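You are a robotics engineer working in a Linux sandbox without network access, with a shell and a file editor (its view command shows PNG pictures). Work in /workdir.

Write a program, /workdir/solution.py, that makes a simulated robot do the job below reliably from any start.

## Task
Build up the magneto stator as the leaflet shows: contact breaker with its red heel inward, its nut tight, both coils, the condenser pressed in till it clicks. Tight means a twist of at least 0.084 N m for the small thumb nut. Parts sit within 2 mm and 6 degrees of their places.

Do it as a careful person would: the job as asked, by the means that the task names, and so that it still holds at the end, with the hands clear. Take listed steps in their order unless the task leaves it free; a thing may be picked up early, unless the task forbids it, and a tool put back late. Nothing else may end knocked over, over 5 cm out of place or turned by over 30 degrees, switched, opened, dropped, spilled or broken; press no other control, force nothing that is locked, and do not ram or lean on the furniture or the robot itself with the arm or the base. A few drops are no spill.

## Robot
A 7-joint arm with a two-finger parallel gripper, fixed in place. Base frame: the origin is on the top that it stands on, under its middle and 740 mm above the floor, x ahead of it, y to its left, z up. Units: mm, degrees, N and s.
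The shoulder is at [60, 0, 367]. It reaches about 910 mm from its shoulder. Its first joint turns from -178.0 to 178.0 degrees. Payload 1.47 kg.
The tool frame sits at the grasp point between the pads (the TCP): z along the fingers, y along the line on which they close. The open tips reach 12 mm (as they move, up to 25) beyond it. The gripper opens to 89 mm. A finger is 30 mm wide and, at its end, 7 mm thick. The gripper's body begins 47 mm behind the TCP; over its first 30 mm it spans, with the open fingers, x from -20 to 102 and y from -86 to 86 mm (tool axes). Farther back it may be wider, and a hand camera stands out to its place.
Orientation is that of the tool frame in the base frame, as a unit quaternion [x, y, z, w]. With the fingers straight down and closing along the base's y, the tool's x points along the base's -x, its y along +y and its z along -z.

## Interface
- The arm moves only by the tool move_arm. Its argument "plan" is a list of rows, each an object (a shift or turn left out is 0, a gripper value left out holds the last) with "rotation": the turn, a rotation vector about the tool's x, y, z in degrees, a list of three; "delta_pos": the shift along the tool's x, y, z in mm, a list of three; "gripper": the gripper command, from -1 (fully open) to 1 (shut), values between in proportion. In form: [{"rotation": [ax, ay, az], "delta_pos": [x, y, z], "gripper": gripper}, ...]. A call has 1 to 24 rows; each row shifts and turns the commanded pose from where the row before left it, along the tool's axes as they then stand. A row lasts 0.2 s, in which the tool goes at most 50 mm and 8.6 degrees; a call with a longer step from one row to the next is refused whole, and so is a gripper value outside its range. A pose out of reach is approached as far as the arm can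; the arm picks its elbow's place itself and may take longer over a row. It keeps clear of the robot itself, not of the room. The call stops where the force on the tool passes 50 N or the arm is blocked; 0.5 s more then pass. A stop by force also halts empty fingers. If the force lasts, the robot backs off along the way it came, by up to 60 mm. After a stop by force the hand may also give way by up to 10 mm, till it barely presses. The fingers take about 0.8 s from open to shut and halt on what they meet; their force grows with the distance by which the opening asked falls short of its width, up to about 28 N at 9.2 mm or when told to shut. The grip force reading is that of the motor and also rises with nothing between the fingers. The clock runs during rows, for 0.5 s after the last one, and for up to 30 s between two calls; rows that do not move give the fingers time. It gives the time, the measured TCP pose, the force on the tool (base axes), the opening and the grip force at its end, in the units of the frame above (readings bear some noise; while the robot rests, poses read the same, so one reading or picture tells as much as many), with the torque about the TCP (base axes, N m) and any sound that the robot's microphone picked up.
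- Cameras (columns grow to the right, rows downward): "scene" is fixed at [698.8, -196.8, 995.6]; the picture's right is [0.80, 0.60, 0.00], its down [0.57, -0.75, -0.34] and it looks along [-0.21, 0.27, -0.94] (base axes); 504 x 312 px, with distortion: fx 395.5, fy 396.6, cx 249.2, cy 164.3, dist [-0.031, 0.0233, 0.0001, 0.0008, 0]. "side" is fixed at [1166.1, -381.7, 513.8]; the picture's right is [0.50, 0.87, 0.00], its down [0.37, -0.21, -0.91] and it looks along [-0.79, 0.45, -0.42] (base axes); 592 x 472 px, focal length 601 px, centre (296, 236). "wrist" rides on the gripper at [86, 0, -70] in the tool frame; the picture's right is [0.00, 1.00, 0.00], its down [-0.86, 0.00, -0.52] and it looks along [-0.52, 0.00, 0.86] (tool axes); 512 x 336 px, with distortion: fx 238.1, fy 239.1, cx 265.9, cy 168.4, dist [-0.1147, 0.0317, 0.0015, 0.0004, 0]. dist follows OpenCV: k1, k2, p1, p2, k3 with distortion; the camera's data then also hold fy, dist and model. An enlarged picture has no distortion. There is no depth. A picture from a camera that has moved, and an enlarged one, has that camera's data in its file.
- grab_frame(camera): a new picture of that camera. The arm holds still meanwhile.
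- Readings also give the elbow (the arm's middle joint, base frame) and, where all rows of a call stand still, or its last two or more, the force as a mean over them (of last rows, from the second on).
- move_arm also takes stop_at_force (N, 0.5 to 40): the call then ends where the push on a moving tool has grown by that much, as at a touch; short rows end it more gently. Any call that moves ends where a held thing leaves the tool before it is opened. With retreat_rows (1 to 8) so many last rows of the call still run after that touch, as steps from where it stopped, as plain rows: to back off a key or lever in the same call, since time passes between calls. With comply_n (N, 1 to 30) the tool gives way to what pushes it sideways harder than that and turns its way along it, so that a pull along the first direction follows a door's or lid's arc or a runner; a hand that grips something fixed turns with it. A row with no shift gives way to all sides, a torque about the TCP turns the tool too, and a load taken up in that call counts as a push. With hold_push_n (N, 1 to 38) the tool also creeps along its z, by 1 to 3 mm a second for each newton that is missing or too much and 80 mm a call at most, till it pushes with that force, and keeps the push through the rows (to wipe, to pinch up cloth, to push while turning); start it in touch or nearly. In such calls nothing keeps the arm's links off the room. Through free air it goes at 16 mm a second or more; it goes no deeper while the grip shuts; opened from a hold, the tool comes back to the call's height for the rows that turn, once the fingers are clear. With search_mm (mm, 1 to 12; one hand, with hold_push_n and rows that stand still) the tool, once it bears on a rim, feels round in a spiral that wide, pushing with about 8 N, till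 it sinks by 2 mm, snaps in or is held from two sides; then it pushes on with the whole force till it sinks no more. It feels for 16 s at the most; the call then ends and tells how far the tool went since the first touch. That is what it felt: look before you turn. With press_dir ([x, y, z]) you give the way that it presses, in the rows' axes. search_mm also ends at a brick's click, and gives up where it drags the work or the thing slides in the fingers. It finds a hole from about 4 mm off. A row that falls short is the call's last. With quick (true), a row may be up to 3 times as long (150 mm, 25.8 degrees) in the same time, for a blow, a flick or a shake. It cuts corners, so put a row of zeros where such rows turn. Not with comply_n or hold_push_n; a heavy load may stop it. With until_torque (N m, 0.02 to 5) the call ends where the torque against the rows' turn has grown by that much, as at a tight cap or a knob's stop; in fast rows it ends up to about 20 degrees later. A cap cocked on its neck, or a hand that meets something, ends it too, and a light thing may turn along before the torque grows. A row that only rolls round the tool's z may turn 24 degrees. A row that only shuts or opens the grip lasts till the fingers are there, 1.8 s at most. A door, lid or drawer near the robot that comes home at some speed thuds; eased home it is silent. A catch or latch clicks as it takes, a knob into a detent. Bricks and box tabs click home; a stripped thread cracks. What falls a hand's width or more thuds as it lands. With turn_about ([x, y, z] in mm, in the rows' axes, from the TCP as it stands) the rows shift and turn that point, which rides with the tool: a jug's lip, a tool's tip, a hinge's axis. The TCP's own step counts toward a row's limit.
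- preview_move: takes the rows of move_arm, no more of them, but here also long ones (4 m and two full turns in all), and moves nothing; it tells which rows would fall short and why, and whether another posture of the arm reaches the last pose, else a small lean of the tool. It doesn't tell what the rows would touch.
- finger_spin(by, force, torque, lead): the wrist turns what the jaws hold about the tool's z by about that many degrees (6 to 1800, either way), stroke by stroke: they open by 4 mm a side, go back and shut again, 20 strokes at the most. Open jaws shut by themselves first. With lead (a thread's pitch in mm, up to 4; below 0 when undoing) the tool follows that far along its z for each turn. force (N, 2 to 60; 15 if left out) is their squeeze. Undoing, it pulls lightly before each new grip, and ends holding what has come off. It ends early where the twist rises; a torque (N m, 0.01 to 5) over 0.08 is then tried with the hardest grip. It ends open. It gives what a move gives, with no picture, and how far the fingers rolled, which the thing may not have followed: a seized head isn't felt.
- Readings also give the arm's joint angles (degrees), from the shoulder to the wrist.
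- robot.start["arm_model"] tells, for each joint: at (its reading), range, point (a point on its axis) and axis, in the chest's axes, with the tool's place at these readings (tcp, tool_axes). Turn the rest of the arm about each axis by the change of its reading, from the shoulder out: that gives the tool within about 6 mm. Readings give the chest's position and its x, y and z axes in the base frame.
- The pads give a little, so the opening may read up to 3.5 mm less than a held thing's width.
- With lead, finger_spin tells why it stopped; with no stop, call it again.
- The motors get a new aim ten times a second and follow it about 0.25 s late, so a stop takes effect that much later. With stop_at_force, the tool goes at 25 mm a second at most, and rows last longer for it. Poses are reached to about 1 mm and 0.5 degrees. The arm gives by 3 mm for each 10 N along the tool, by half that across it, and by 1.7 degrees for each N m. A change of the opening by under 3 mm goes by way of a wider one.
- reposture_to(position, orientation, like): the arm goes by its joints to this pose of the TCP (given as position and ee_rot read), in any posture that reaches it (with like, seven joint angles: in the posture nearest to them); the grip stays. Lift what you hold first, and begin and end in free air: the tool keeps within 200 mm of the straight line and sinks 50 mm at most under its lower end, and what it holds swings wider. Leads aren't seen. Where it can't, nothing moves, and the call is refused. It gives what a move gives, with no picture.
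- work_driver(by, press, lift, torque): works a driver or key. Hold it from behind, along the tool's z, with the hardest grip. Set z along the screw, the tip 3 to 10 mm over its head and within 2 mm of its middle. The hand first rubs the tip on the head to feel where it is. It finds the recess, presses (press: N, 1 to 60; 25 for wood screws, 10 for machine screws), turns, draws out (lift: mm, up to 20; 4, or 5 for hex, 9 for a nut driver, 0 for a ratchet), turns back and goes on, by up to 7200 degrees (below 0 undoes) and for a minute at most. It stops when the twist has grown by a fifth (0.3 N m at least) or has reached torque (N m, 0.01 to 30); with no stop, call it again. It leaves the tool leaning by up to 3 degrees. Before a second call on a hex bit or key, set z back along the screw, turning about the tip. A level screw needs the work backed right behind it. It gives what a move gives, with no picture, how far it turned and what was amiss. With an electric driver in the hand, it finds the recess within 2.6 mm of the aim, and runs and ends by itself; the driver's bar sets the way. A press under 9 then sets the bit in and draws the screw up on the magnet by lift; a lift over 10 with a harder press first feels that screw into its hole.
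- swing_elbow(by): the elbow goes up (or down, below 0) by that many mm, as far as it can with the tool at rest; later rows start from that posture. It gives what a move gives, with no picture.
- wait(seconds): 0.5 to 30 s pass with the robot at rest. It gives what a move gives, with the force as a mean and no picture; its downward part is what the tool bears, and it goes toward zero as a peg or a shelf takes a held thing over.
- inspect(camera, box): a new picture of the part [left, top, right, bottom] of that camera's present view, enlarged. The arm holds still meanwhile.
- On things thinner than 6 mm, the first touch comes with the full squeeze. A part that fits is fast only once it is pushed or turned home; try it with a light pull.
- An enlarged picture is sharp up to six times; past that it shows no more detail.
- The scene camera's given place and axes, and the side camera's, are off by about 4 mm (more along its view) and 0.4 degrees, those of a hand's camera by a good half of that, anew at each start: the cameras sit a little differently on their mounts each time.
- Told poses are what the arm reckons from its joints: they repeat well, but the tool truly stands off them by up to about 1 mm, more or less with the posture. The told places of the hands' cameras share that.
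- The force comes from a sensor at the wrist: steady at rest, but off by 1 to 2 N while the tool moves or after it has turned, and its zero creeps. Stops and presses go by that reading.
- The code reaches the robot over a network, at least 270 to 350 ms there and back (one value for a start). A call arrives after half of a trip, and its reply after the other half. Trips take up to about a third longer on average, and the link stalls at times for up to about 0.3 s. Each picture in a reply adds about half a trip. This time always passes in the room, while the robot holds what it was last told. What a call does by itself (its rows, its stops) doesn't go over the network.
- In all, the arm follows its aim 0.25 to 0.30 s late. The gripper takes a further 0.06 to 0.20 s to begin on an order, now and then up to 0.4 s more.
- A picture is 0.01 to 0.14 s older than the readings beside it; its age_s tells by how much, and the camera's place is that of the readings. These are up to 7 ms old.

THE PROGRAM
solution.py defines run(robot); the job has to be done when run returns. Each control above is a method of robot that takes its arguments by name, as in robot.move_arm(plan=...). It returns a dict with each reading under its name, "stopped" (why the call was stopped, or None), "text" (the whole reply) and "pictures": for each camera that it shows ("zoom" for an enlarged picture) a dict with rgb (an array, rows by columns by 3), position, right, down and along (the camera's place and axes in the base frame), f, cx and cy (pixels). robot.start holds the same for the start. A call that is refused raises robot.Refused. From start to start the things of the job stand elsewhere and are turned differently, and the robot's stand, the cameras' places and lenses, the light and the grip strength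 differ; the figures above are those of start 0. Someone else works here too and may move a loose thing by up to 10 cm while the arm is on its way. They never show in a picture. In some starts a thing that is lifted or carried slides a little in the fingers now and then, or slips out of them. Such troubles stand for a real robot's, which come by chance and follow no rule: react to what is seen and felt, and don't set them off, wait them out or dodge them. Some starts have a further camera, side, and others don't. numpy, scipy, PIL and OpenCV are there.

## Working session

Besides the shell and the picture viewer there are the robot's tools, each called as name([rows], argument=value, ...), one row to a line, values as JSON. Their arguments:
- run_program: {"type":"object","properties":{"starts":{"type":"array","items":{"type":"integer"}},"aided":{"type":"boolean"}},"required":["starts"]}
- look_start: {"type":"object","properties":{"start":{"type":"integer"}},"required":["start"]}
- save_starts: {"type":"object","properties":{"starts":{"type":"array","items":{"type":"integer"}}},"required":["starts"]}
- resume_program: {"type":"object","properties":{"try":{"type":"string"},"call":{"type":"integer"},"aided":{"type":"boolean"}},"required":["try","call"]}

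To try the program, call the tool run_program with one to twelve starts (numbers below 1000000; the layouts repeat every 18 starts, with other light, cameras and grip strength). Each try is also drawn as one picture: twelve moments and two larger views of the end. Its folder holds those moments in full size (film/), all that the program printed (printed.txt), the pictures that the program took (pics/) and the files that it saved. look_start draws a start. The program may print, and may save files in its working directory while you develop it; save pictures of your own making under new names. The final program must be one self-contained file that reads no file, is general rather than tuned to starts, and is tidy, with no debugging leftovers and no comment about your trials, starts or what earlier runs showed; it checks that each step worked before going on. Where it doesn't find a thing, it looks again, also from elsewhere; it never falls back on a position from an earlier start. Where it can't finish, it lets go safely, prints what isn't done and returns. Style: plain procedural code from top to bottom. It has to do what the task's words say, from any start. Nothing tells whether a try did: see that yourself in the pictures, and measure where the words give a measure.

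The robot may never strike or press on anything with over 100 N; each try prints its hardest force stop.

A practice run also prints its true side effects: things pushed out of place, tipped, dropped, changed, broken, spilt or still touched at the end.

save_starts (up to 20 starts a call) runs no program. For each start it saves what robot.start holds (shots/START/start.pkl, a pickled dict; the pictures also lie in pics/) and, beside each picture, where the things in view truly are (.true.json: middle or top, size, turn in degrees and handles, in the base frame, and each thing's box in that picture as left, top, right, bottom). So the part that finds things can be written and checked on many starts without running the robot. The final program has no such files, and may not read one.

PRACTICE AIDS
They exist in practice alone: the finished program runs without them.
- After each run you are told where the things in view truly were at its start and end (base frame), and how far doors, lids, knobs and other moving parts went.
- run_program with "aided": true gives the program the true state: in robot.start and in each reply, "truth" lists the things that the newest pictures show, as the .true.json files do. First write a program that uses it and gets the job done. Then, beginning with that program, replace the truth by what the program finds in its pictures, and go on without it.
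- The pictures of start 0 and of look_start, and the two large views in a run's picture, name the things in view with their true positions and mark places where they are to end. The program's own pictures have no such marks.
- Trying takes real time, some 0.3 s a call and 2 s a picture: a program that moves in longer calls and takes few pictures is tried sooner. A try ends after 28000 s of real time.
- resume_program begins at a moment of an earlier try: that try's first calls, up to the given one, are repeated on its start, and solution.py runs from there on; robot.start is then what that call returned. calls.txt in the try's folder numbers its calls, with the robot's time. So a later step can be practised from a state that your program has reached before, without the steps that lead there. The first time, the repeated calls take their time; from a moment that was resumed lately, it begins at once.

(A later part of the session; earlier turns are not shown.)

```bash
cd /workdir && cat src/30_vision* src/40_arm*
```

```text
# ---------------------------------------------------------------- seeing

def make_view(picture, blocks=()):
    """A picture with its camera. Blocks are boxes (pose, low, high) that hide what is behind them."""
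    camera = np.eye(4)
    camera[:3] = np.column_stack([picture[key] for key in ("right", "down", "along", "position")])
    camera[:3, :3] = Rotation.from_matrix(camera[:3, :3]).as_matrix()
    return SimpleNamespace(rgb=cv2.GaussianBlur(np.asarray(picture["rgb"], np.float32), (0, 0), 0.7),
                           pose=camera, blocks=list(blocks), dist=picture.get("dist"),
                           focal=np.array([picture["f"], picture.get("fy", picture["f"])]),
                           centre=np.array([picture["cx"], picture["cy"]]))


def project(view, points):
    local = (points - view.pose[:3, 3]) @ view.pose[:3, :3]
    ray = local[..., :2] / np.maximum(local[..., 2:], 1.0)
    if view.dist is not None:
        r2 = np.minimum((ray ** 2).sum(-1, keepdims=True), 3.0)
        ray = ray * (1 + view.dist[0] * r2 + view.dist[1] * r2 ** 2)
    return ray * view.focal + view.centre


def in_sight(view, points):
    """Which points are within the picture and not behind a block."""
    pixels = project(view, points)
    seen = ((pixels > 2) & (pixels < np.array(view.rgb.shape[1::-1]) - 3)).all(-1)
    for frame, low, high in view.blocks:
        eye = carry(inv(frame), view.pose[:3, 3])
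        way = carry(inv(frame), points) - eye + 1e-9
        a, b = (low - eye) / way, (high - eye) / way
        enter, leave = np.minimum(a, b).max(-1), np.maximum(a, b).min(-1)
        seen &= ~((enter < leave) & (enter < 1) & (leave > 0))
    return seen


def pixel_size(view, point):
    return max((point - view.pose[:3, 3]) @ view.pose[:3, 2], 30) / view.focal[0]


def facing_camera(view, samples, frame):
    """Those of a model's edge samples or spots that face the camera."""
    to_eye = unit(carry(inv(frame), view.pose[:3, 3]) - samples[:, :3])
    return samples[~samples[:, -3:].any(1) | ((samples[:, -3:] * to_eye).sum(1) > 0.1)]


def placed_edges(view, edges, frame):
    """Points and tangents of a model's edges in the base frame."""
    points, tangents = carry(frame, edges[:, :3]), edges[:, 3:6] @ frame[:3, :3].T
    return points + edges[:, 6:7] * unit(np.cross(tangents, view.pose[:3, 3] - points)), tangents


def feature_maps(rgb, seen, width):
    """Per pixel: the strength of an edge in each of 12 directions, then the likeness to each colour."""
    log = np.log(rgb + 15)
    gx, gy = (cv2.Sobel(log, cv2.CV_32F, *order, scale=0.125) for order in ((1, 0), (0, 1)))
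    along, across, power = (cv2.GaussianBlur(part.mean(2), (0, 0), 0.6)
                            for part in (gx * gx - gy * gy, 2 * gx * gy, gx * gx + gy * gy))
    gain = 1 / (power + 0.03 ** 2)
    maps = [gain * (along * np.cos(a) + across * np.sin(a)) for a in np.arange(12) * np.pi / 6]
    log = np.log(rgb + 6)
    ruddy, sallow, light = log[..., 0] - log[..., 1], log[..., 1] - log[..., 2], log.mean(2)
    weight = seen.astype(np.float32) + 1e-4
    contrast = light - cv2.blur(light * weight, (width, width)) / cv2.blur(weight, (width, width))
    grey = ramp(np.maximum(abs(ruddy) * 1.3, abs(sallow)), 0.4, 0.22)
    white = grey * ramp(contrast, -0.05, 0.15)
    maps += [ramp(ruddy + sallow, -0.02, -0.2), ramp(sallow, 0.35, 0.65) * ramp(ruddy, 0.55, 0.35),
             ramp(ruddy, 0.25, 0.42), grey, ramp(contrast, -0.1, -0.5), white, 1 - white]
    return np.stack(maps).astype(np.float32) * cv2.erode(seen.astype(np.float32), np.ones((3, 3)))


def scan(view, thing, frames, reach, grain=None, count=1):
    """Slides a model, in each of the given poses, up to `reach` along its main face.

    Gives the best places as (score, pose); the score is 1 for a perfect match.
    """
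    plane = frames[0] @ flat_pose(0, 0, thing.top)
    pixel = pixel_size(view, plane[:3, 3])
    step = max(grain or thing.grain, 0.8 * pixel)
    eye = carry(inv(plane), view.pose[:3, 3])

    def on_plane(points):
        points = carry(inv(plane), points)
        return (eye[:2] + (points[:, :2] - eye[:2]) * eye[2] / (eye[2] - points[:, 2:])) / step

    templates = []
    for frame in frames:
        edges, paint = facing_camera(view, thing.all_edges, frame), facing_camera(view, thing.paint, frame)
        points, tangents = placed_edges(view, edges, frame)
        places = on_plane(points)
        way = on_plane(points + 0.1 * tangents) - places
        direction = np.round(np.arctan2(way[:, 0], -way[:, 1]) * 12 / np.pi) % 12
        weights = edges[:, 7] / edges[:, 7].sum() * (1 - paint[:, 4].clip(0).sum())
        places = np.round(np.vstack([places, on_plane(carry(frame, paint[:, :3]))])).astype(int)
        templates.append((places, np.r_[direction, 12 + paint[:, 3]].astype(int), np.r_[weights, paint[:, 4]]))

    slide, rim = int(np.ceil(reach / step)), max(abs(places).max() for places, _, _ in templates)
    ticks = np.arange(-slide - rim, slide + rim + 1) * step
    grid = carry(plane, np.dstack([*np.meshgrid(ticks, ticks), np.zeros((len(ticks),) * 2)]))
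    rgb = cv2.GaussianBlur(view.rgb, (0, 0), 0.4 * step / pixel) if step > 1.5 * pixel else view.rgb
    flat = cv2.remap(rgb, project(view, grid).astype(np.float32), None, cv2.INTER_LINEAR, borderMode=cv2.BORDER_REPLICATE)
    maps = feature_maps(flat, in_sight(view, grid), 3 * rim)

    size = 2 * slide + 1
    best, which = np.full((size, size), -1, np.float32), np.zeros((size, size), int)
    for index, (places, channels, weights) in enumerate(templates):
        score = np.zeros((size, size), np.float32)
        for (x, y), channel, weight in zip((places + rim).tolist(), channels.tolist(), weights.tolist()):
            score += weight * maps[channel, y:y + size, x:x + size]
        which[score > best] = index
        best = np.maximum(best, score)
    found = []
    for _ in range(count):
        y, x = np.unravel_index(best.argmax(), best.shape)
        shift = plane[:3, :2] @ ((x - slide) * step, (y - slide) * step)
        found.append((float(best[y, x]), pose(shift) @ frames[which[y, x]]))
        cv2.circle(best, (int(x), int(y)), int(rim), -1, -1)
    return found


def find_edges(view, edges, frame, width):
    """Looks across each edge in sight, about `width` pixels either way, for its place in the picture."""
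    edges = facing_camera(view, edges, frame)
    points, tangents = placed_edges(view, edges, frame)
    use = in_sight(view, points)
    if use.sum() < 12:
        return None
    points, tangents, weight, inside = points[use], tangents[use], edges[use, 7], edges[use, 8:11]
    pixels = project(view, points)
    way = unit(project(view, points + 0.1 * tangents) - pixels)
    normals = np.c_[way[:, 1], -way[:, 0]]
    offsets = np.arange(-round(4 * width) - 3, round(4 * width) + 4) / 2
    places = pixels[:, None] + normals[:, None] * offsets[:, None]
    profile = sum(cv2.remap(view.rgb, (places + side * way[:, None]).astype(np.float32), None, cv2.INTER_LINEAR,
                            borderMode=cv2.BORDER_REPLICATE) for side in (-1, 0, 1)) / 3
    change = profile[:, 4:] - profile[:, :-4]
    signed = np.maximum((change * inside[:, None]).sum(2), 0)
    strength = np.where(inside.any(1)[:, None], signed, norm(change, axis=2)) / (profile.mean((1, 2))[:, None] + 30)
    left, middle, right, offsets = strength[:, :-2], strength[:, 1:-1], strength[:, 2:], offsets[3:-3]
    trust = middle ** 2 / (middle ** 2 + 0.08 ** 2) * ((middle >= left) & (middle > right))
    pick = (np.arange(len(points)), (trust * middle ** 0.3 * np.exp(-0.5 * (offsets / width) ** 2)).argmax(1))
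    bend = np.minimum(left[pick] - 2 * middle[pick] + right[pick], -1e-6)
    miss = offsets[pick[1]] + np.clip(0.25 * (left[pick] - right[pick]) / bend, -0.25, 0.25)
    return SimpleNamespace(weight=weight, points=points, pixels=pixels, normals=normals, miss=miss, trust=trust[pick])


def fit(view, thing, frame, prior, spread, reach):
    """Fits a model's edges to the picture, starting within `reach` of them.

    `spread` tells how far (x, y, z, then turns, in the thing's axes) it may well be from `prior`.
    Gives the share of the edges in sight that were found, and the pose.
    """
    pivot = flat_pose(0, 0, thing.top)
    pixel = pixel_size(view, carry(frame, pivot[:3, 3]))
    finest = max(1.5, 0.2 / pixel)
    stiffness = 1 / np.array(spread, float) ** 2
    for width in [*np.geomspace(max(reach / pixel, finest), finest, 5), finest, finest]:
        found = find_edges(view, thing.edges, frame, width)
        if found is None:
            return 0.0, frame
        arms, axes = found.points - carry(frame, pivot[:3, 3]), frame[:3, :3].T
        motions = [*axes, *[np.cross(np.radians(axis), arms) for axis in axes]]
        slope = np.column_stack([((project(view, found.points + 0.01 * motion) - found.pixels) * found.normals).sum(1)
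                                 for motion in motions]) / 0.01
        gap = inv(frame @ pivot) @ prior @ pivot
        pull, move, weight = stiffness * np.r_[gap[:3, 3], turn_of(gap)], np.zeros(6), found.weight
        for _ in range(4):
            heed = weight * found.trust / (1 + ((found.miss - slope @ move) / (0.4 * width)) ** 2) * (1.2 / width) ** 2
            move = np.linalg.solve(slope.T * heed @ slope + np.diag(stiffness), slope.T * heed @ found.miss + pull)
        frame = frame @ pivot @ pose(move[:3], move[3:]) @ inv(pivot)
    near = abs(found.miss - slope @ move) < 0.75 * finest
    return float((weight * found.trust * near).sum() / weight.sum()), frame


def turned(frame, thing, yaws=None):
    """A pose in the given turns about its z, or in all that look different."""
    yaws = range(0, thing.period, 5) if yaws is None else yaws
    return [frame @ flat_pose(0, 0, 0, yaw) for yaw in (yaws if thing.period else [0])]


def match(view, thing, frames, reach, spread):
    """Searches for a thing and fits it. Gives the quality of the match, from 0 to 1, and the pose."""
    best = (0.0, frames[0])
    for score, rough in scan(view, thing, frames, reach, count=1 + 2 * (reach > 40)):
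        closer = scan(view, thing, turned(rough, thing, (0, -1, 1, -2, 2, -3, 3)), 2 * thing.grain, thing.grain / 2.5)[0][1]
        share, frame = fit(view, thing, closer, closer, spread, thing.grain / 2)
        visible = in_sight(view, carry(frame, thing.all_edges[:, :3])).mean()
        quality = min(share, score / max(visible, 0.3))
        if quality > best[0]:
            best = (quality, frame)
    return best


# ---------------------------------------------------------------- the arm

# What is known in this run: the last reply, the commanded pose, where things lie, what is held.
now = SimpleNamespace()

DOWN = pose(turn=(180, 0, 0))
FULLY_OPEN = 88.8


class Trouble(Exception):
    """A step did not work, and may be tried again."""


class Refusal(Trouble):
    """The robot would not make a move."""


def known(thing):
    return thing.name in now.lies


def lies(thing):
    return now.lies[thing.name][1]


def seat_of(part):
    return lies(PLATE) @ part.seat


def known_parts():
    """Each part whose place is known, as (model, pose)."""
    loose = [now.lies[part.name] for part in PARTS if known(part)]
    return loose + [(part, seat_of(part)) for part in PARTS if part.name in now.placed and known(PLATE)]


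def remember(thing, frame):
    now.lies[thing.name] = (thing, flat_pose(*frame[:3, 3], yaw_of(frame) if thing.period else 0))


def lose(thing, near):
    """Notes that a thing has to be searched for, near that pose."""
    now.lies.pop(thing.name, None)
    now.placed.discard(thing.name)
    now.lost_near[thing.name] = flat_pose(*near[:2, 3], 0, yaw_of(near))


def command(name, **arguments):
    try:
        now.reply = getattr(now.robot, name)(**arguments)
    except now.robot.Refused as refusal:
        raise Refusal(f"{name} was refused: {refusal}")
    if now.held and "left the tool" in (now.reply["stopped"] or ""):
        now.aim = tool()
        raise Trouble(f"the {now.held[0].name} has slipped out of the fingers")
    sounds = now.reply["text"].partition("heard:")[2].partition("\n")[0]
    now.clicked = "snap" in sounds or now.clicked and "pop" not in sounds
    return now.reply


def tool():
    """The measured pose of the tool."""
    frame = pose(now.reply["position"])
    frame[:3, :3] = Rotation.from_quat(now.reply["ee_rot"]).as_matrix()
    return frame


def tip_reach(opening):
    """How far the finger tips stand beyond the TCP."""
    return np.interp(opening, (0, 20, 31, 45, 60, 75, FULLY_OPEN), (24.5, 25, 24.5, 23, 20.5, 16.5, 12))


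def lifted(frame, height):
    """A pose of the tool so much higher: drawn back along the fingers, unless they lean far over."""
    way = -frame[:3, 2] if tilt_of(frame @ DOWN) < 29 else UP
    return pose(max(height, 0) * way / way[2]) @ frame


def swing(goal, joints, splits=2):
    """Takes the tool to a pose by its joints, in shorter legs if need be. Tells whether it got there unstopped."""
    try:
        stopped = command("reposture_to", position=goal[:3, 3].tolist(), like=list(map(float, joints)),
                          orientation=Rotation.from_matrix(goal[:3, :3]).as_quat().tolist())["stopped"]
    except Refusal:
        if not splits:
            raise
        halfway = np.add(now.reply["joint angles"], joints) / 2
        return swing(chain(halfway)[0], halfway, splits - 1) and swing(goal, joints, splits - 1)
    command("wait", seconds=0.5)
    now.aim = tool() if stopped else goal
    return not stopped


def glide(goal, step=40.0, **options):
    """Takes the tool straight to a pose in rows of at most `step`. Tells whether it got there unstopped."""
    start, way, turn = now.aim, goal[:3, 3] - now.aim[:3, 3], turn_of(inv(now.aim) @ goal)
    count = int(np.ceil(max(norm(way) / step, norm(turn) / 6, 1)))
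    rows = [{"delta_pos": ((start @ pose(turn=turn * i / count))[:3, :3].T @ way / count).tolist(),
             "rotation": (turn / count).tolist()} for i in range(count)]
    now.aim = goal
    for first in range(0, count, 24):
        reply = command("move_arm", plan=rows[first:first + 24], **options)
        if reply["stopped"]:
            share = (tool()[:3, 3] - start[:3, 3]) @ way / max(way @ way, 0.01)
            now.aim = pose(share * way) @ start @ pose(turn=np.clip(share, 0, 1) * turn)
            return False
        if "out of reach" in reply["text"]:
            swing(tool(), reply["joint angles"])
            return False
    return True


def set_fingers(opening):
    """Opens to that width, or shuts with the full force at 0. Gives the opening reached."""
    command("move_arm", plan=[{"gripper": float(np.clip(1 - 2 * opening / FULLY_OPEN, -1, 1))}, {}, {}])
    return now.reply["opening"]


def chain(joints):
    """The tool's pose at these joint angles, and each joint's axis and a point on it."""
    arm, frame, axes, points = now.arm, now.chest, [], []
    for angle, axis, point in zip(joints - np.array(arm["at"]), unit(np.array(arm["axis"])), np.array(arm["point"])):
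        axes.append(frame[:3, :3] @ axis)
        points.append(carry(frame, point))
        turn = np.eye(4)
        turn[:3, :3] = cv2.Rodrigues(np.radians(angle) * axis)[0]
        turn[:3, 3] = point - turn[:3, :3] @ point
        frame = frame @ turn
    end = pose(arm["tcp"])
    end[:3, :3] = np.array(arm["tool_axes"]).T
    return frame @ end, np.array(axes), np.array(points)


def posture(goal):
    """Joint angles for a pose with the elbow up and no joint near its end, or None."""
    away = goal[:2, 3] - now.shoulder[:2]
    bearing, out = np.degrees(np.arctan2(away[1], away[0])), ramp(norm(away), 200, 700)
    free, ranges = [0, 1, 3, 4, 5, 6], np.array(now.arm["range"])
    for swivel in (0, 15, -15):
        joints = np.array([bearing, 55 * out, swivel, 165 - 95 * out, 0, 20 + 30 * out, bearing - yaw_of(goal)])
        for _ in range(20):
            frame, axes, points = chain(joints)
            error = np.r_[goal[:3, 3] - frame[:3, 3], 5 * turn_of(goal @ inv(frame))]
            if norm(error) < 0.5:
                break
            slope = np.hstack([np.radians(np.cross(axes, frame[:3, 3] - points)), 5 * axes])[free].T
            joints[free] += np.clip(np.linalg.solve(slope.T @ slope + 0.01 * np.eye(6), slope.T @ error), -20, 20)
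        joints[6] = (joints[6] + 180) % 360 - 180
        within = (joints > ranges[:, 0] + 3) & (joints < ranges[:, 1] - 3)
        if norm(error) >= 0.5 or joints[3] < 40 or not within[:6].all():
            return None
        if within[6]:
            return joints
    return None


# ---------------------------------------------------------------- keeping clear

def box_points(low, high, spacing):
    ticks = [np.linspace(a, b, int(np.ceil((b - a) / spacing)) + 1) for a, b in zip(low, high)]
    points = np.stack(np.meshgrid(*ticks), -1).reshape(-1, 3)
    return points[((points == low) | (points == high)).any(1)]


def finger_boxes(opening):
    """Both fingers, each as a thin tip, a thicker middle and its links, in the tool's axes."""
    tip, inner = tip_reach(opening), opening / 2
    boxes = []
    for thickness, low, high in ((8, tip - 5, tip), (13, -5, tip - 5), (18, -25, -5)):
        boxes += [(np.array([-15, inner, low]), np.array([15, inner + thickness, high])),
                  (np.array([-15, -inner - thickness, low]), np.array([15, -inner, high]))]
    return boxes


def lowest_finger(frame, opening):
    """The height of the fingers' lowest corner with the tool in that pose."""
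    return min(carry(frame, box_corners(*box))[:, 2].min() for box in finger_boxes(opening))


@cache
def hand_points(opening):
    links = 66 + max(0, opening - 31) * 0.35
    body = [((-15, -links, -60), (15, links, -33)), ((-27, -51, -100), (27, 51, -47)), ((-45, -51, -280), (45, 51, -100)),
            ((-57, -17, -120), (0, 17, -80)), ((20, -22, -125), (105, 22, -55))]
    return np.vstack([box_points(low, high, 6) for low, high in finger_boxes(opening)]
                     + [box_points(low, high, 16) for low, high in body])


def obstacles(without=None, finely=False):
    """Boxes as (pose, low, high, rounding about z, the gap to keep)."""
    base = np.eye(4)
    boxes = [(base, (-135, -130, 0), (135, 220, 100), 0, 8), (base, (60, 0, 0), (60, 0, 420), 65, 15),
             (base, (-100, 180, 0), (-100, 180, 1000), 40, 15), (base, (-2000, -2000, -500), (2000, 2000, 0), 0, 2),
             *[(board, BOARD.low, BOARD.high, 0, 2) for board in now.boards], *now.holders.values()]
    if known(LEAFLET):
        boxes.append((lies(LEAFLET) @ LEAFLET_FACE, (-215, 0, -60), (215, 305, 0), 0, 25))
    if known(PLATE):
        boxes += [(lies(PLATE), *solid) for solid in (PLATE.solids if finely else [(PLATE.low, PLATE.high, 0, 5)])]
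    return boxes + [(frame, thing.low, thing.high, 0, 5) for thing, frame in known_parts() if thing.name != without]


def crowding(points, boxes):
    """How near the points come to the boxes: 0 if they keep all gaps, 1 if they just touch one box."""
    total, bounds = 0.0, box_corners(points.min(0), points.max(0))
    for frame, low, high, rounding, gap in boxes:
        corners = (bounds - frame[:3, 3]) @ frame[:3, :3]
        if max(*(low - corners.max(0)), *(corners.min(0) - high)) < gap + rounding:
            local = (points - frame[:3, 3]) @ frame[:3, :3]
            x, y, z = np.maximum(low - local, local - high).T
            beside = np.hypot(x.clip(0), y.clip(0)) + np.minimum(np.maximum(x, y), 0) - rounding
            total += max(0, 1 - np.maximum(beside, z).min() / gap) ** 2
    return total


def travel(goal):
    """Takes the tool through free air to a pose, over a higher way where the direct one is not clear."""
    points = hand_points(now.reply["opening"])
    if now.held:
        thing, in_hand = now.held
        points = np.vstack([points, carry(in_hand, box_points(thing.low, thing.high, 8))])
    boxes = obstacles(now.held and now.held[0].name)
    allowed = 0.04 + 1.1 * max(crowding(carry(end, points), boxes) for end in (now.aim, goal))
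    for height in (0, 40, 100, 180, 260):
        start, end = (lifted(frame, min(height, 340 - frame[2, 3])) for frame in (now.aim, goal))
        first, last = posture(start) if height else np.array(now.reply["joint angles"]), posture(end)
        if first is None or last is None:
            continue
        way = [chain(first + share * (last - first))[0] for share in np.linspace(0, 1, 25)]
        if max(crowding(carry(frame, points), boxes) for frame in way) <= allowed:
            break
    else:
        raise Trouble("no clear way")
    if (height and not glide(start)) or not swing(end, last) or (height and not glide(goal)):
        raise Trouble("stopped on the way")
```

```bash
cd /workdir && cat src/50_find.py
```

```text
# ---------------------------------------------------------------- finding things

GOOD = 0.48
LYING = (20, 20, 0.8, 0.5, 0.5, 20)
LEVELS = TABLE, BOARD_TOP, RAILS, DISC = 0, 20, 27, 31
TILE = 240


def look(camera, thing=None, frame=None, margin=0.0):
    """A new picture, enlarged on a thing if one is given."""
    lens = now.lenses[camera]
    if camera == "wrist":
        lens.pose = tool() @ now.camera @ now.mounting
    low, high = np.zeros(2), np.array(lens.rgb.shape[1::-1])
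    if thing:
        grown = (margin, margin, 0)
        pixels = project(lens, carry(frame, box_corners(thing.low - grown, thing.high + grown))).clip(low, high)
        half = np.clip(max(np.ptp(pixels, axis=0) / high), 1 / 6, 1) * high / 2
        middle = np.clip((pixels.min(0) + pixels.max(0)) / 2, half, high - half)
        low, high = middle - half, middle + half
    picture = now.robot.inspect(camera=camera, box=[int(round(v)) for v in (*low, *high)])["pictures"]["zoom"]
    gap = max(now.reply["opening"], now.held[0].width + 1.5 if now.held else 0)
    blocks = [(tool(), *box) for box in finger_boxes(gap)] + [(tool(), np.array([-27, -70, -250]), np.array([27, 70, -40]))]
    if now.held and now.held[0] is not thing:
        blocks.append((tool() @ now.held[1], now.held[0].low, now.held[0].high))
    if known(LEAFLET):
        blocks.append((lies(LEAFLET) @ LEAFLET_FACE, np.array([-210, 15, -1]), np.array([210, 305, 0])))
    if thing is PLATE:
        blocks += [(frame @ part.seat, part.low + (0, 0, 1), part.high) for part in PARTS if part.name in now.placed]
    view = make_view(picture, blocks)
    if camera == "wrist":
        view.pose = pose(-now.offset) @ view.pose @ now.mounting
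    return view


def look_past_parts(camera, thing, frame, margin):
    """An enlarged picture in which the parts whose places are known are masked."""
    view = look(camera, thing, frame, margin)
    view.blocks += [(place, other.low, other.high) for other, place in known_parts()]
    return view


def spot(view, thing, frames, reach, good=GOOD):
    """Looks in a picture for a thing within `reach` of one of the poses, and remembers it if it is there."""
    quality, frame = match(view, thing, frames, reach, LYING)
    note("spot", thing.name, reach, quality, vec(frame))
    if quality > good:
        remember(thing, frame)
    return quality > good


def is_vacant(frame):
    """Whether no part is known to be at that place."""
    return all(norm(frame[:2, 3] - place[:2, 3]) > 10 for _, place in known_parts())


def look_around(camera):
    """Looks with one camera for the plate, the leaflet and, on the boards, the parts, where not yet found."""
    wide = look(camera)
    eye, along = wide.pose[:3, 3], wide.pose[:3, 2]
    middle = flat_pose(*(eye - along * eye[2] / along[2])[:2], 0)
    if not known(PLATE):
        for _, rough in scan(wide, PLATE, turned(middle, PLATE, range(0, 180, 10)), 600, 4, 2):
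            if spot(look(camera, PLATE, rough, 30), PLATE, turned(rough, PLATE), 25):
                break
    if known(PLATE) and not known(LEAFLET):
        for _, rough in scan(wide, LEAFLET, turned(lies(PLATE), LEAFLET), 450, count=2):
            score, frame = scan(wide, LEAFLET, turned(rough, LEAFLET, range(-6, 7, 2)), 50, 4)[0]
            note("leaflet", score, vec(frame))
            if score > 0.85:
                remember(LEAFLET, frame)
                break
    missing = [part for part in PARTS if not (known(part) or part.name in now.placed or now.held)]
    boards = [board for score, board in scan(wide, BOARD, turned(middle, BOARD), 600, 5, 2) if score > 0.6]
    views = [look(camera, BOARD, board, 25) for board in boards]
    for view, board in zip(views, boards):
        if all(norm(board[:2, 3] - other[:2, 3]) > 100 for other in now.boards):
            now.boards.append(fit(view, BOARD, board, board, (20, 20, 0.01, 0.01, 0.01, 10), 8)[1])
            note("BOARD", vec(board), vec(now.boards[-1]))
    for part in missing:
        height = RAILS if part is BREAKER else BOARD_TOP
        matches = [match(view, part, turned(raised(board, height), part), 125, LYING) for view, board in zip(views, boards)]
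        quality, frame = max(matches, key=lambda found: found[0], default=(0, None))
        note("board", part.name, quality, frame is not None and vec(frame))
        if quality > (0.66 if part is BREAKER else 0.56 if part is CONDENSER else GOOD) and is_vacant(frame):
            remember(part, frame)


def vantage(x, y, height, yaw):
    """A pose for looking down near a place: drawn in to where the arm reaches with ease, and higher if need be."""
    away = np.array([x, y]) - now.shoulder[:2]
    x, y = now.shoulder[:2] + unit(away) * np.clip(norm(away), 280, 620)
    frame = flat_pose(x, y, height, np.degrees(np.arctan2(away[1], away[0])) + yaw) @ DOWN
    while frame[2, 3] < 340 and crowding(carry(frame, hand_points(FULLY_OPEN)), obstacles()) > 0.1:
        frame = raised(frame, 20)
    return frame


def survey(wanted):
    """Looks from one place after another till the wanted things are found."""
    scene = now.lenses["scene"].pose
    middle = scene[:2, 3] - scene[:2, 2] * scene[2, 3] / scene[2, 2]
    look_around("scene")
    for yaw, aside in ((90, 0), (-90, 0), (0, -40), (0, 40), (160, -25), (160, 25)):
        if all(map(known, wanted)):
            return
        centre = lies(PLATE)[:2, 3] if known(PLATE) else middle
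        x, y, _ = carry(pose(now.shoulder, (0, 0, aside)), np.r_[centre - now.shoulder[:2], 0])
        if now.aim[2, 3] < 339:
            glide(raised(now.aim, min(60, 340 - now.aim[2, 3])))
        travel(vantage(x, y, 340, yaw))
        look_around("wrist")
        if not all(map(known, wanted)):
            look_around("scene")


def find_plate():
    """Finds the plate again after it has been moved: from here, from higher up, then all over the table."""
    last = lies(PLATE)
    for yaw in (None, 0, 120, -120):
        if yaw is not None:
            travel(vantage(*last[:2, 3], 220, yaw))
        view = look("wrist") if yaw is None else look("wrist", PLATE, last, 130)
        rough = scan(view, PLATE, turned(flat_pose(*last[:2, 3], TABLE, yaw_of(last)), PLATE, range(-45, 46, 5)), 160)[0][1]
        if spot(look("wrist", PLATE, rough, 12), PLATE, turned(rough, PLATE, range(-45, 46, 5)), 10):
            return
    del now.lies[PLATE.name]
    try:
        survey([PLATE])
    finally:
        now.lies.setdefault(PLATE.name, (PLATE, last))


def measure_plate():
    """Measures the plate closely. Where it has been moved, searches for it and tells so with False."""
    last = lies(PLATE)
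    if spot(look("wrist", PLATE, last, 3), PLATE, turned(last, PLATE, (0, -3, 3)), 6, 0.36):
        return True
    find_plate()
    return False


def on_level(view, thing, frame, level):
    """The pose on another level at which a thing shows at the same place in the picture."""
    face, eye = carry(frame, (0, 0, thing.top)), view.pose[:3, 3]
    return pose((face - eye) * (level - frame[2, 3]) / (face[2] - eye[2])) @ frame


def crossing(views, points):
    """The point that is nearest to the lines of sight through one point in each view."""
    ways = [unit(point - view.pose[:3, 3]) for view, point in zip(views, points)]
    across = [1.005 * np.eye(3) - np.outer(way, way) for way in ways]
    return np.linalg.solve(sum(across), sum(matrix @ point for matrix, point in zip(across, points)))


def agreement(views, thing, frame):
    """How well one pose suits all views, and the pose that they give together."""
    found = [fit(view, thing, frame, frame, (1.5, 1.5, 0.5, 1, 1, 4), 2) for view in views]
    shares, gaps = [share for share, _ in found], [inv(frame) @ fitted for _, fitted in found]
    mean = np.average([np.r_[gap[:3, 3], turn_of(gap)] for gap in gaps], 0, np.square(shares) + 1e-6)
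    frame = frame @ pose(mean[:3], mean[3:])
    scores = [scan(view, thing, [frame], 1)[0][0] for view in views]
    return (np.mean(shares) + np.mean(scores)) / 2, frame


def identify(views, part, near):
    """In which of its ways, and where, a part lies by several views. Gives the quality, the model and the pose."""
    found = []
    for rest in part.rests:
        pivot = flat_pose(0, 0, rest.top)
        seen = [(*max((match(view, rest, turned(flat_pose(*near[:2, 3], level), rest), 28, LYING)
                       for level in (TABLE, BOARD_TOP + 5)), key=lambda entry: entry[0]), view) for view in views]
        _, frames, clearest = zip(*sorted(seen, key=lambda entry: -entry[0])[:2])
        x, y, z = crossing(clearest, [(frame @ pivot)[:3, 3] for frame in frames]) - pivot[:3, 3]
        level = min(LEVELS, key=lambda height: abs(height - z))
        for frame in frames:
            for start in turned(flat_pose(x, y, level if abs(level - z) < 2.5 else np.clip(z, 0, 60), yaw_of(frame)), rest, (0, 180)):
                found.append((*agreement(views, rest, start), rest))
    quality, frame, rest = max(found, key=lambda entry: entry[0])
    note("identify", part.name, [([x is r for x in part.rests].index(True), round(float(q), 2)) for q, _, r in found])
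    frame, pivot = flat_pose(*frame[:3, 3], yaw_of(frame)), flat_pose(0, 0, rest.top)
    for roll, pitch in product((0, -12, 12), (0, -8, 8, -16, 16, -24, 24)) if rest.period else ():
        found.append((*agreement(views, rest, frame @ pivot @ pose(turn=(roll, pitch, 0)) @ inv(pivot)), rest))
    tilted, leaning, _ = max(found, key=lambda entry: entry[0])
    return (tilted, rest, leaning) if tilted > quality + 0.08 else (quality, rest, frame)


def examine(part, near):
    """Looks at a place closely from three sides, and remembers the part if it is there."""
    views = []
    for yaw in (-120, 0, 120):
        travel(vantage(*near[:2, 3], 125, yaw))
        views.append(look_past_parts("wrist", part, near, 35))
    quality, rest, frame = identify(views, part, near)
    note("examine", part.name, [x is rest for x in part.rests].index(True), quality, vec(frame))
    if quality < 0.52 or not is_vacant(frame):
        return False
    now.lies[part.name] = (rest, frame)
    view = look("wrist")
    now.boards = [fit(view, BOARD, board, board, (8, 8, 0.01, 0.01, 0.01, 2), 8)[1] for board in now.boards]
    spot(view, PLATE, turned(lies(PLATE), PLATE, range(-15, 16, 5)), 120)
    return True


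def sighting(camera, part, tile, tried):
    """The likeliest pose of a part within a tile of the table, away from the places already tried, or None."""
    view = look_past_parts(camera, part, tile, TILE / 2)
    if not in_sight(view, carry(tile, [(x, y, 0) for x, y in circle(TILE / 2.5, 8)])).any():
        return None
    rough = [(*entry, rest) for rest in part.rests for entry in scan(view, rest, turned(tile, rest), TILE / 2 + 10, count=4)]
    best, looked = (0.45, None), []
    for score, frame, rest in sorted(rough, key=lambda entry: -entry[0]):
        if score < 0.3 or best[0] > 0.65 or len(looked) == 6:
            break
        if all(norm(frame[:2, 3] - place[:2, 3]) > 15 for place in looked + tried):
            looked.append(frame)
            close = look_past_parts(camera, rest, frame, 20)
            for other, level in product(part.rests, (TABLE, BOARD_TOP + 5)):
                found = match(close, other, turned(on_level(view, rest, frame, level), other), 15, LYING)
                best = max(best, found, key=lambda entry: entry[0])
            note("sighting", camera, [x is rest for x in part.rests].index(True), score, best[0], vec(frame))
    return best[1]


def search_for(part):
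    """Finds a part that has fallen or been moved: first near where it was lost, then farther round."""
    centre, tried = flat_pose(*now.lost_near.get(part.name, lies(PLATE))[:2, 3], BOARD_TOP / 2), []
    tiles = sorted(product((-TILE, 0, TILE), repeat=2), key=norm)
    for height, yaw, count in ((220, 0, 1), (220, 120, 1), (340, -120, 9), (340, 0, 9), (340, 120, 9)):
        for camera, tile in product(("wrist", "scene"), tiles[:count]):
            if not alike(now.aim, vantage(*centre[:2, 3], height, yaw), 1, 1):
                travel(vantage(*centre[:2, 3], height, yaw))
            near = sighting(camera, part, centre @ flat_pose(*tile, 0), tried)
            if near is not None:
                if examine(part, near):
                    return
                tried.append(near)
    survey([part])
    if not known(part):
        raise Trouble(f"the {part.name} is not to be seen")


def measure_part(part):
    """Measures closely a part that lies where it was last seen, and the height that it lies at."""
    view = look("wrist", part, lies(part), 3)
    _, frame = match(view, part, turned(lies(part), part, (0, -4, 4)), 3, LYING)
    for _ in range(3):
        _, frame = fit(view, part, frame, frame, (20, 20, 20, 0.5, 0.5, 20), part.grain)
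    level = min(LEVELS, key=lambda height: abs(height - frame[2, 3]))
    if abs(level - frame[2, 3]) < 2.5:
        frame = flat_pose(*frame[:2, 3], level, yaw_of(frame))
    return spot(view, part, [frame], 3)


def calibrate():
    """Finds how the hand's camera truly sits, from three views of the plate round the tool's axis."""
    tools, cameras, seen = [], [], []
    for yaw in (-120, 0, 120):
        travel(vantage(*lies(PLATE)[:2, 3], 105, yaw))
        view = look("wrist", PLATE, lies(PLATE), 8)
        quality, frame = match(view, PLATE, turned(lies(PLATE), PLATE), 25, (20, 20, 3, 0.7, 0.7, 20))
        if quality < GOOD:
            find_plate()
            raise Trouble("the plate has moved")
        remember(PLATE, flat_pose(*frame[:2, 3], TABLE, yaw_of(frame)))
        tools.append(tool())
        cameras.append(view.pose)
        seen.append(inv(view.pose) @ frame)
    marks = np.array([(x, y, 36) for x, y in circle(30, 4)])

    def misses(values):
        mounting, plate = pose(values[:3], values[3:6]), lies(PLATE) @ flat_pose(*values[6:8], 0, values[8])
        gaps = [carry(camera @ mounting @ local, marks) - carry(plate, marks) for camera, local in zip(cameras, seen)]
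        return np.r_[np.ravel(gaps) / 0.4, values[:3] / 2.5, values[3:6] / 0.25]

    best = least_squares(misses, np.zeros(9))
    if abs(best.fun).max() > 4:
        raise Trouble("the views of the plate disagree")
    slope = np.vstack([np.hstack([frame[:2, :2], np.eye(2)]) for frame in tools])
    gaps = np.concatenate([carry(frame, now.camera[:3, 3])[:2] - camera[:2, 3] for frame, camera in zip(tools, cameras)])
    now.offset = np.r_[-np.linalg.lstsq(slope, gaps, rcond=None)[0][2:], 0]
    now.mounting, now.calibrated = pose(best.x[:3], best.x[3:6]), True
    now.camera = inv(tools[-1]) @ pose(-now.offset) @ cameras[-1]
    note("mounting", best.x[:6], abs(best.fun[:-6]).max() * 0.4, now.offset)
    remember(PLATE, pose(-now.offset) @ cameras[-1] @ now.mounting @ seen[-1])
```

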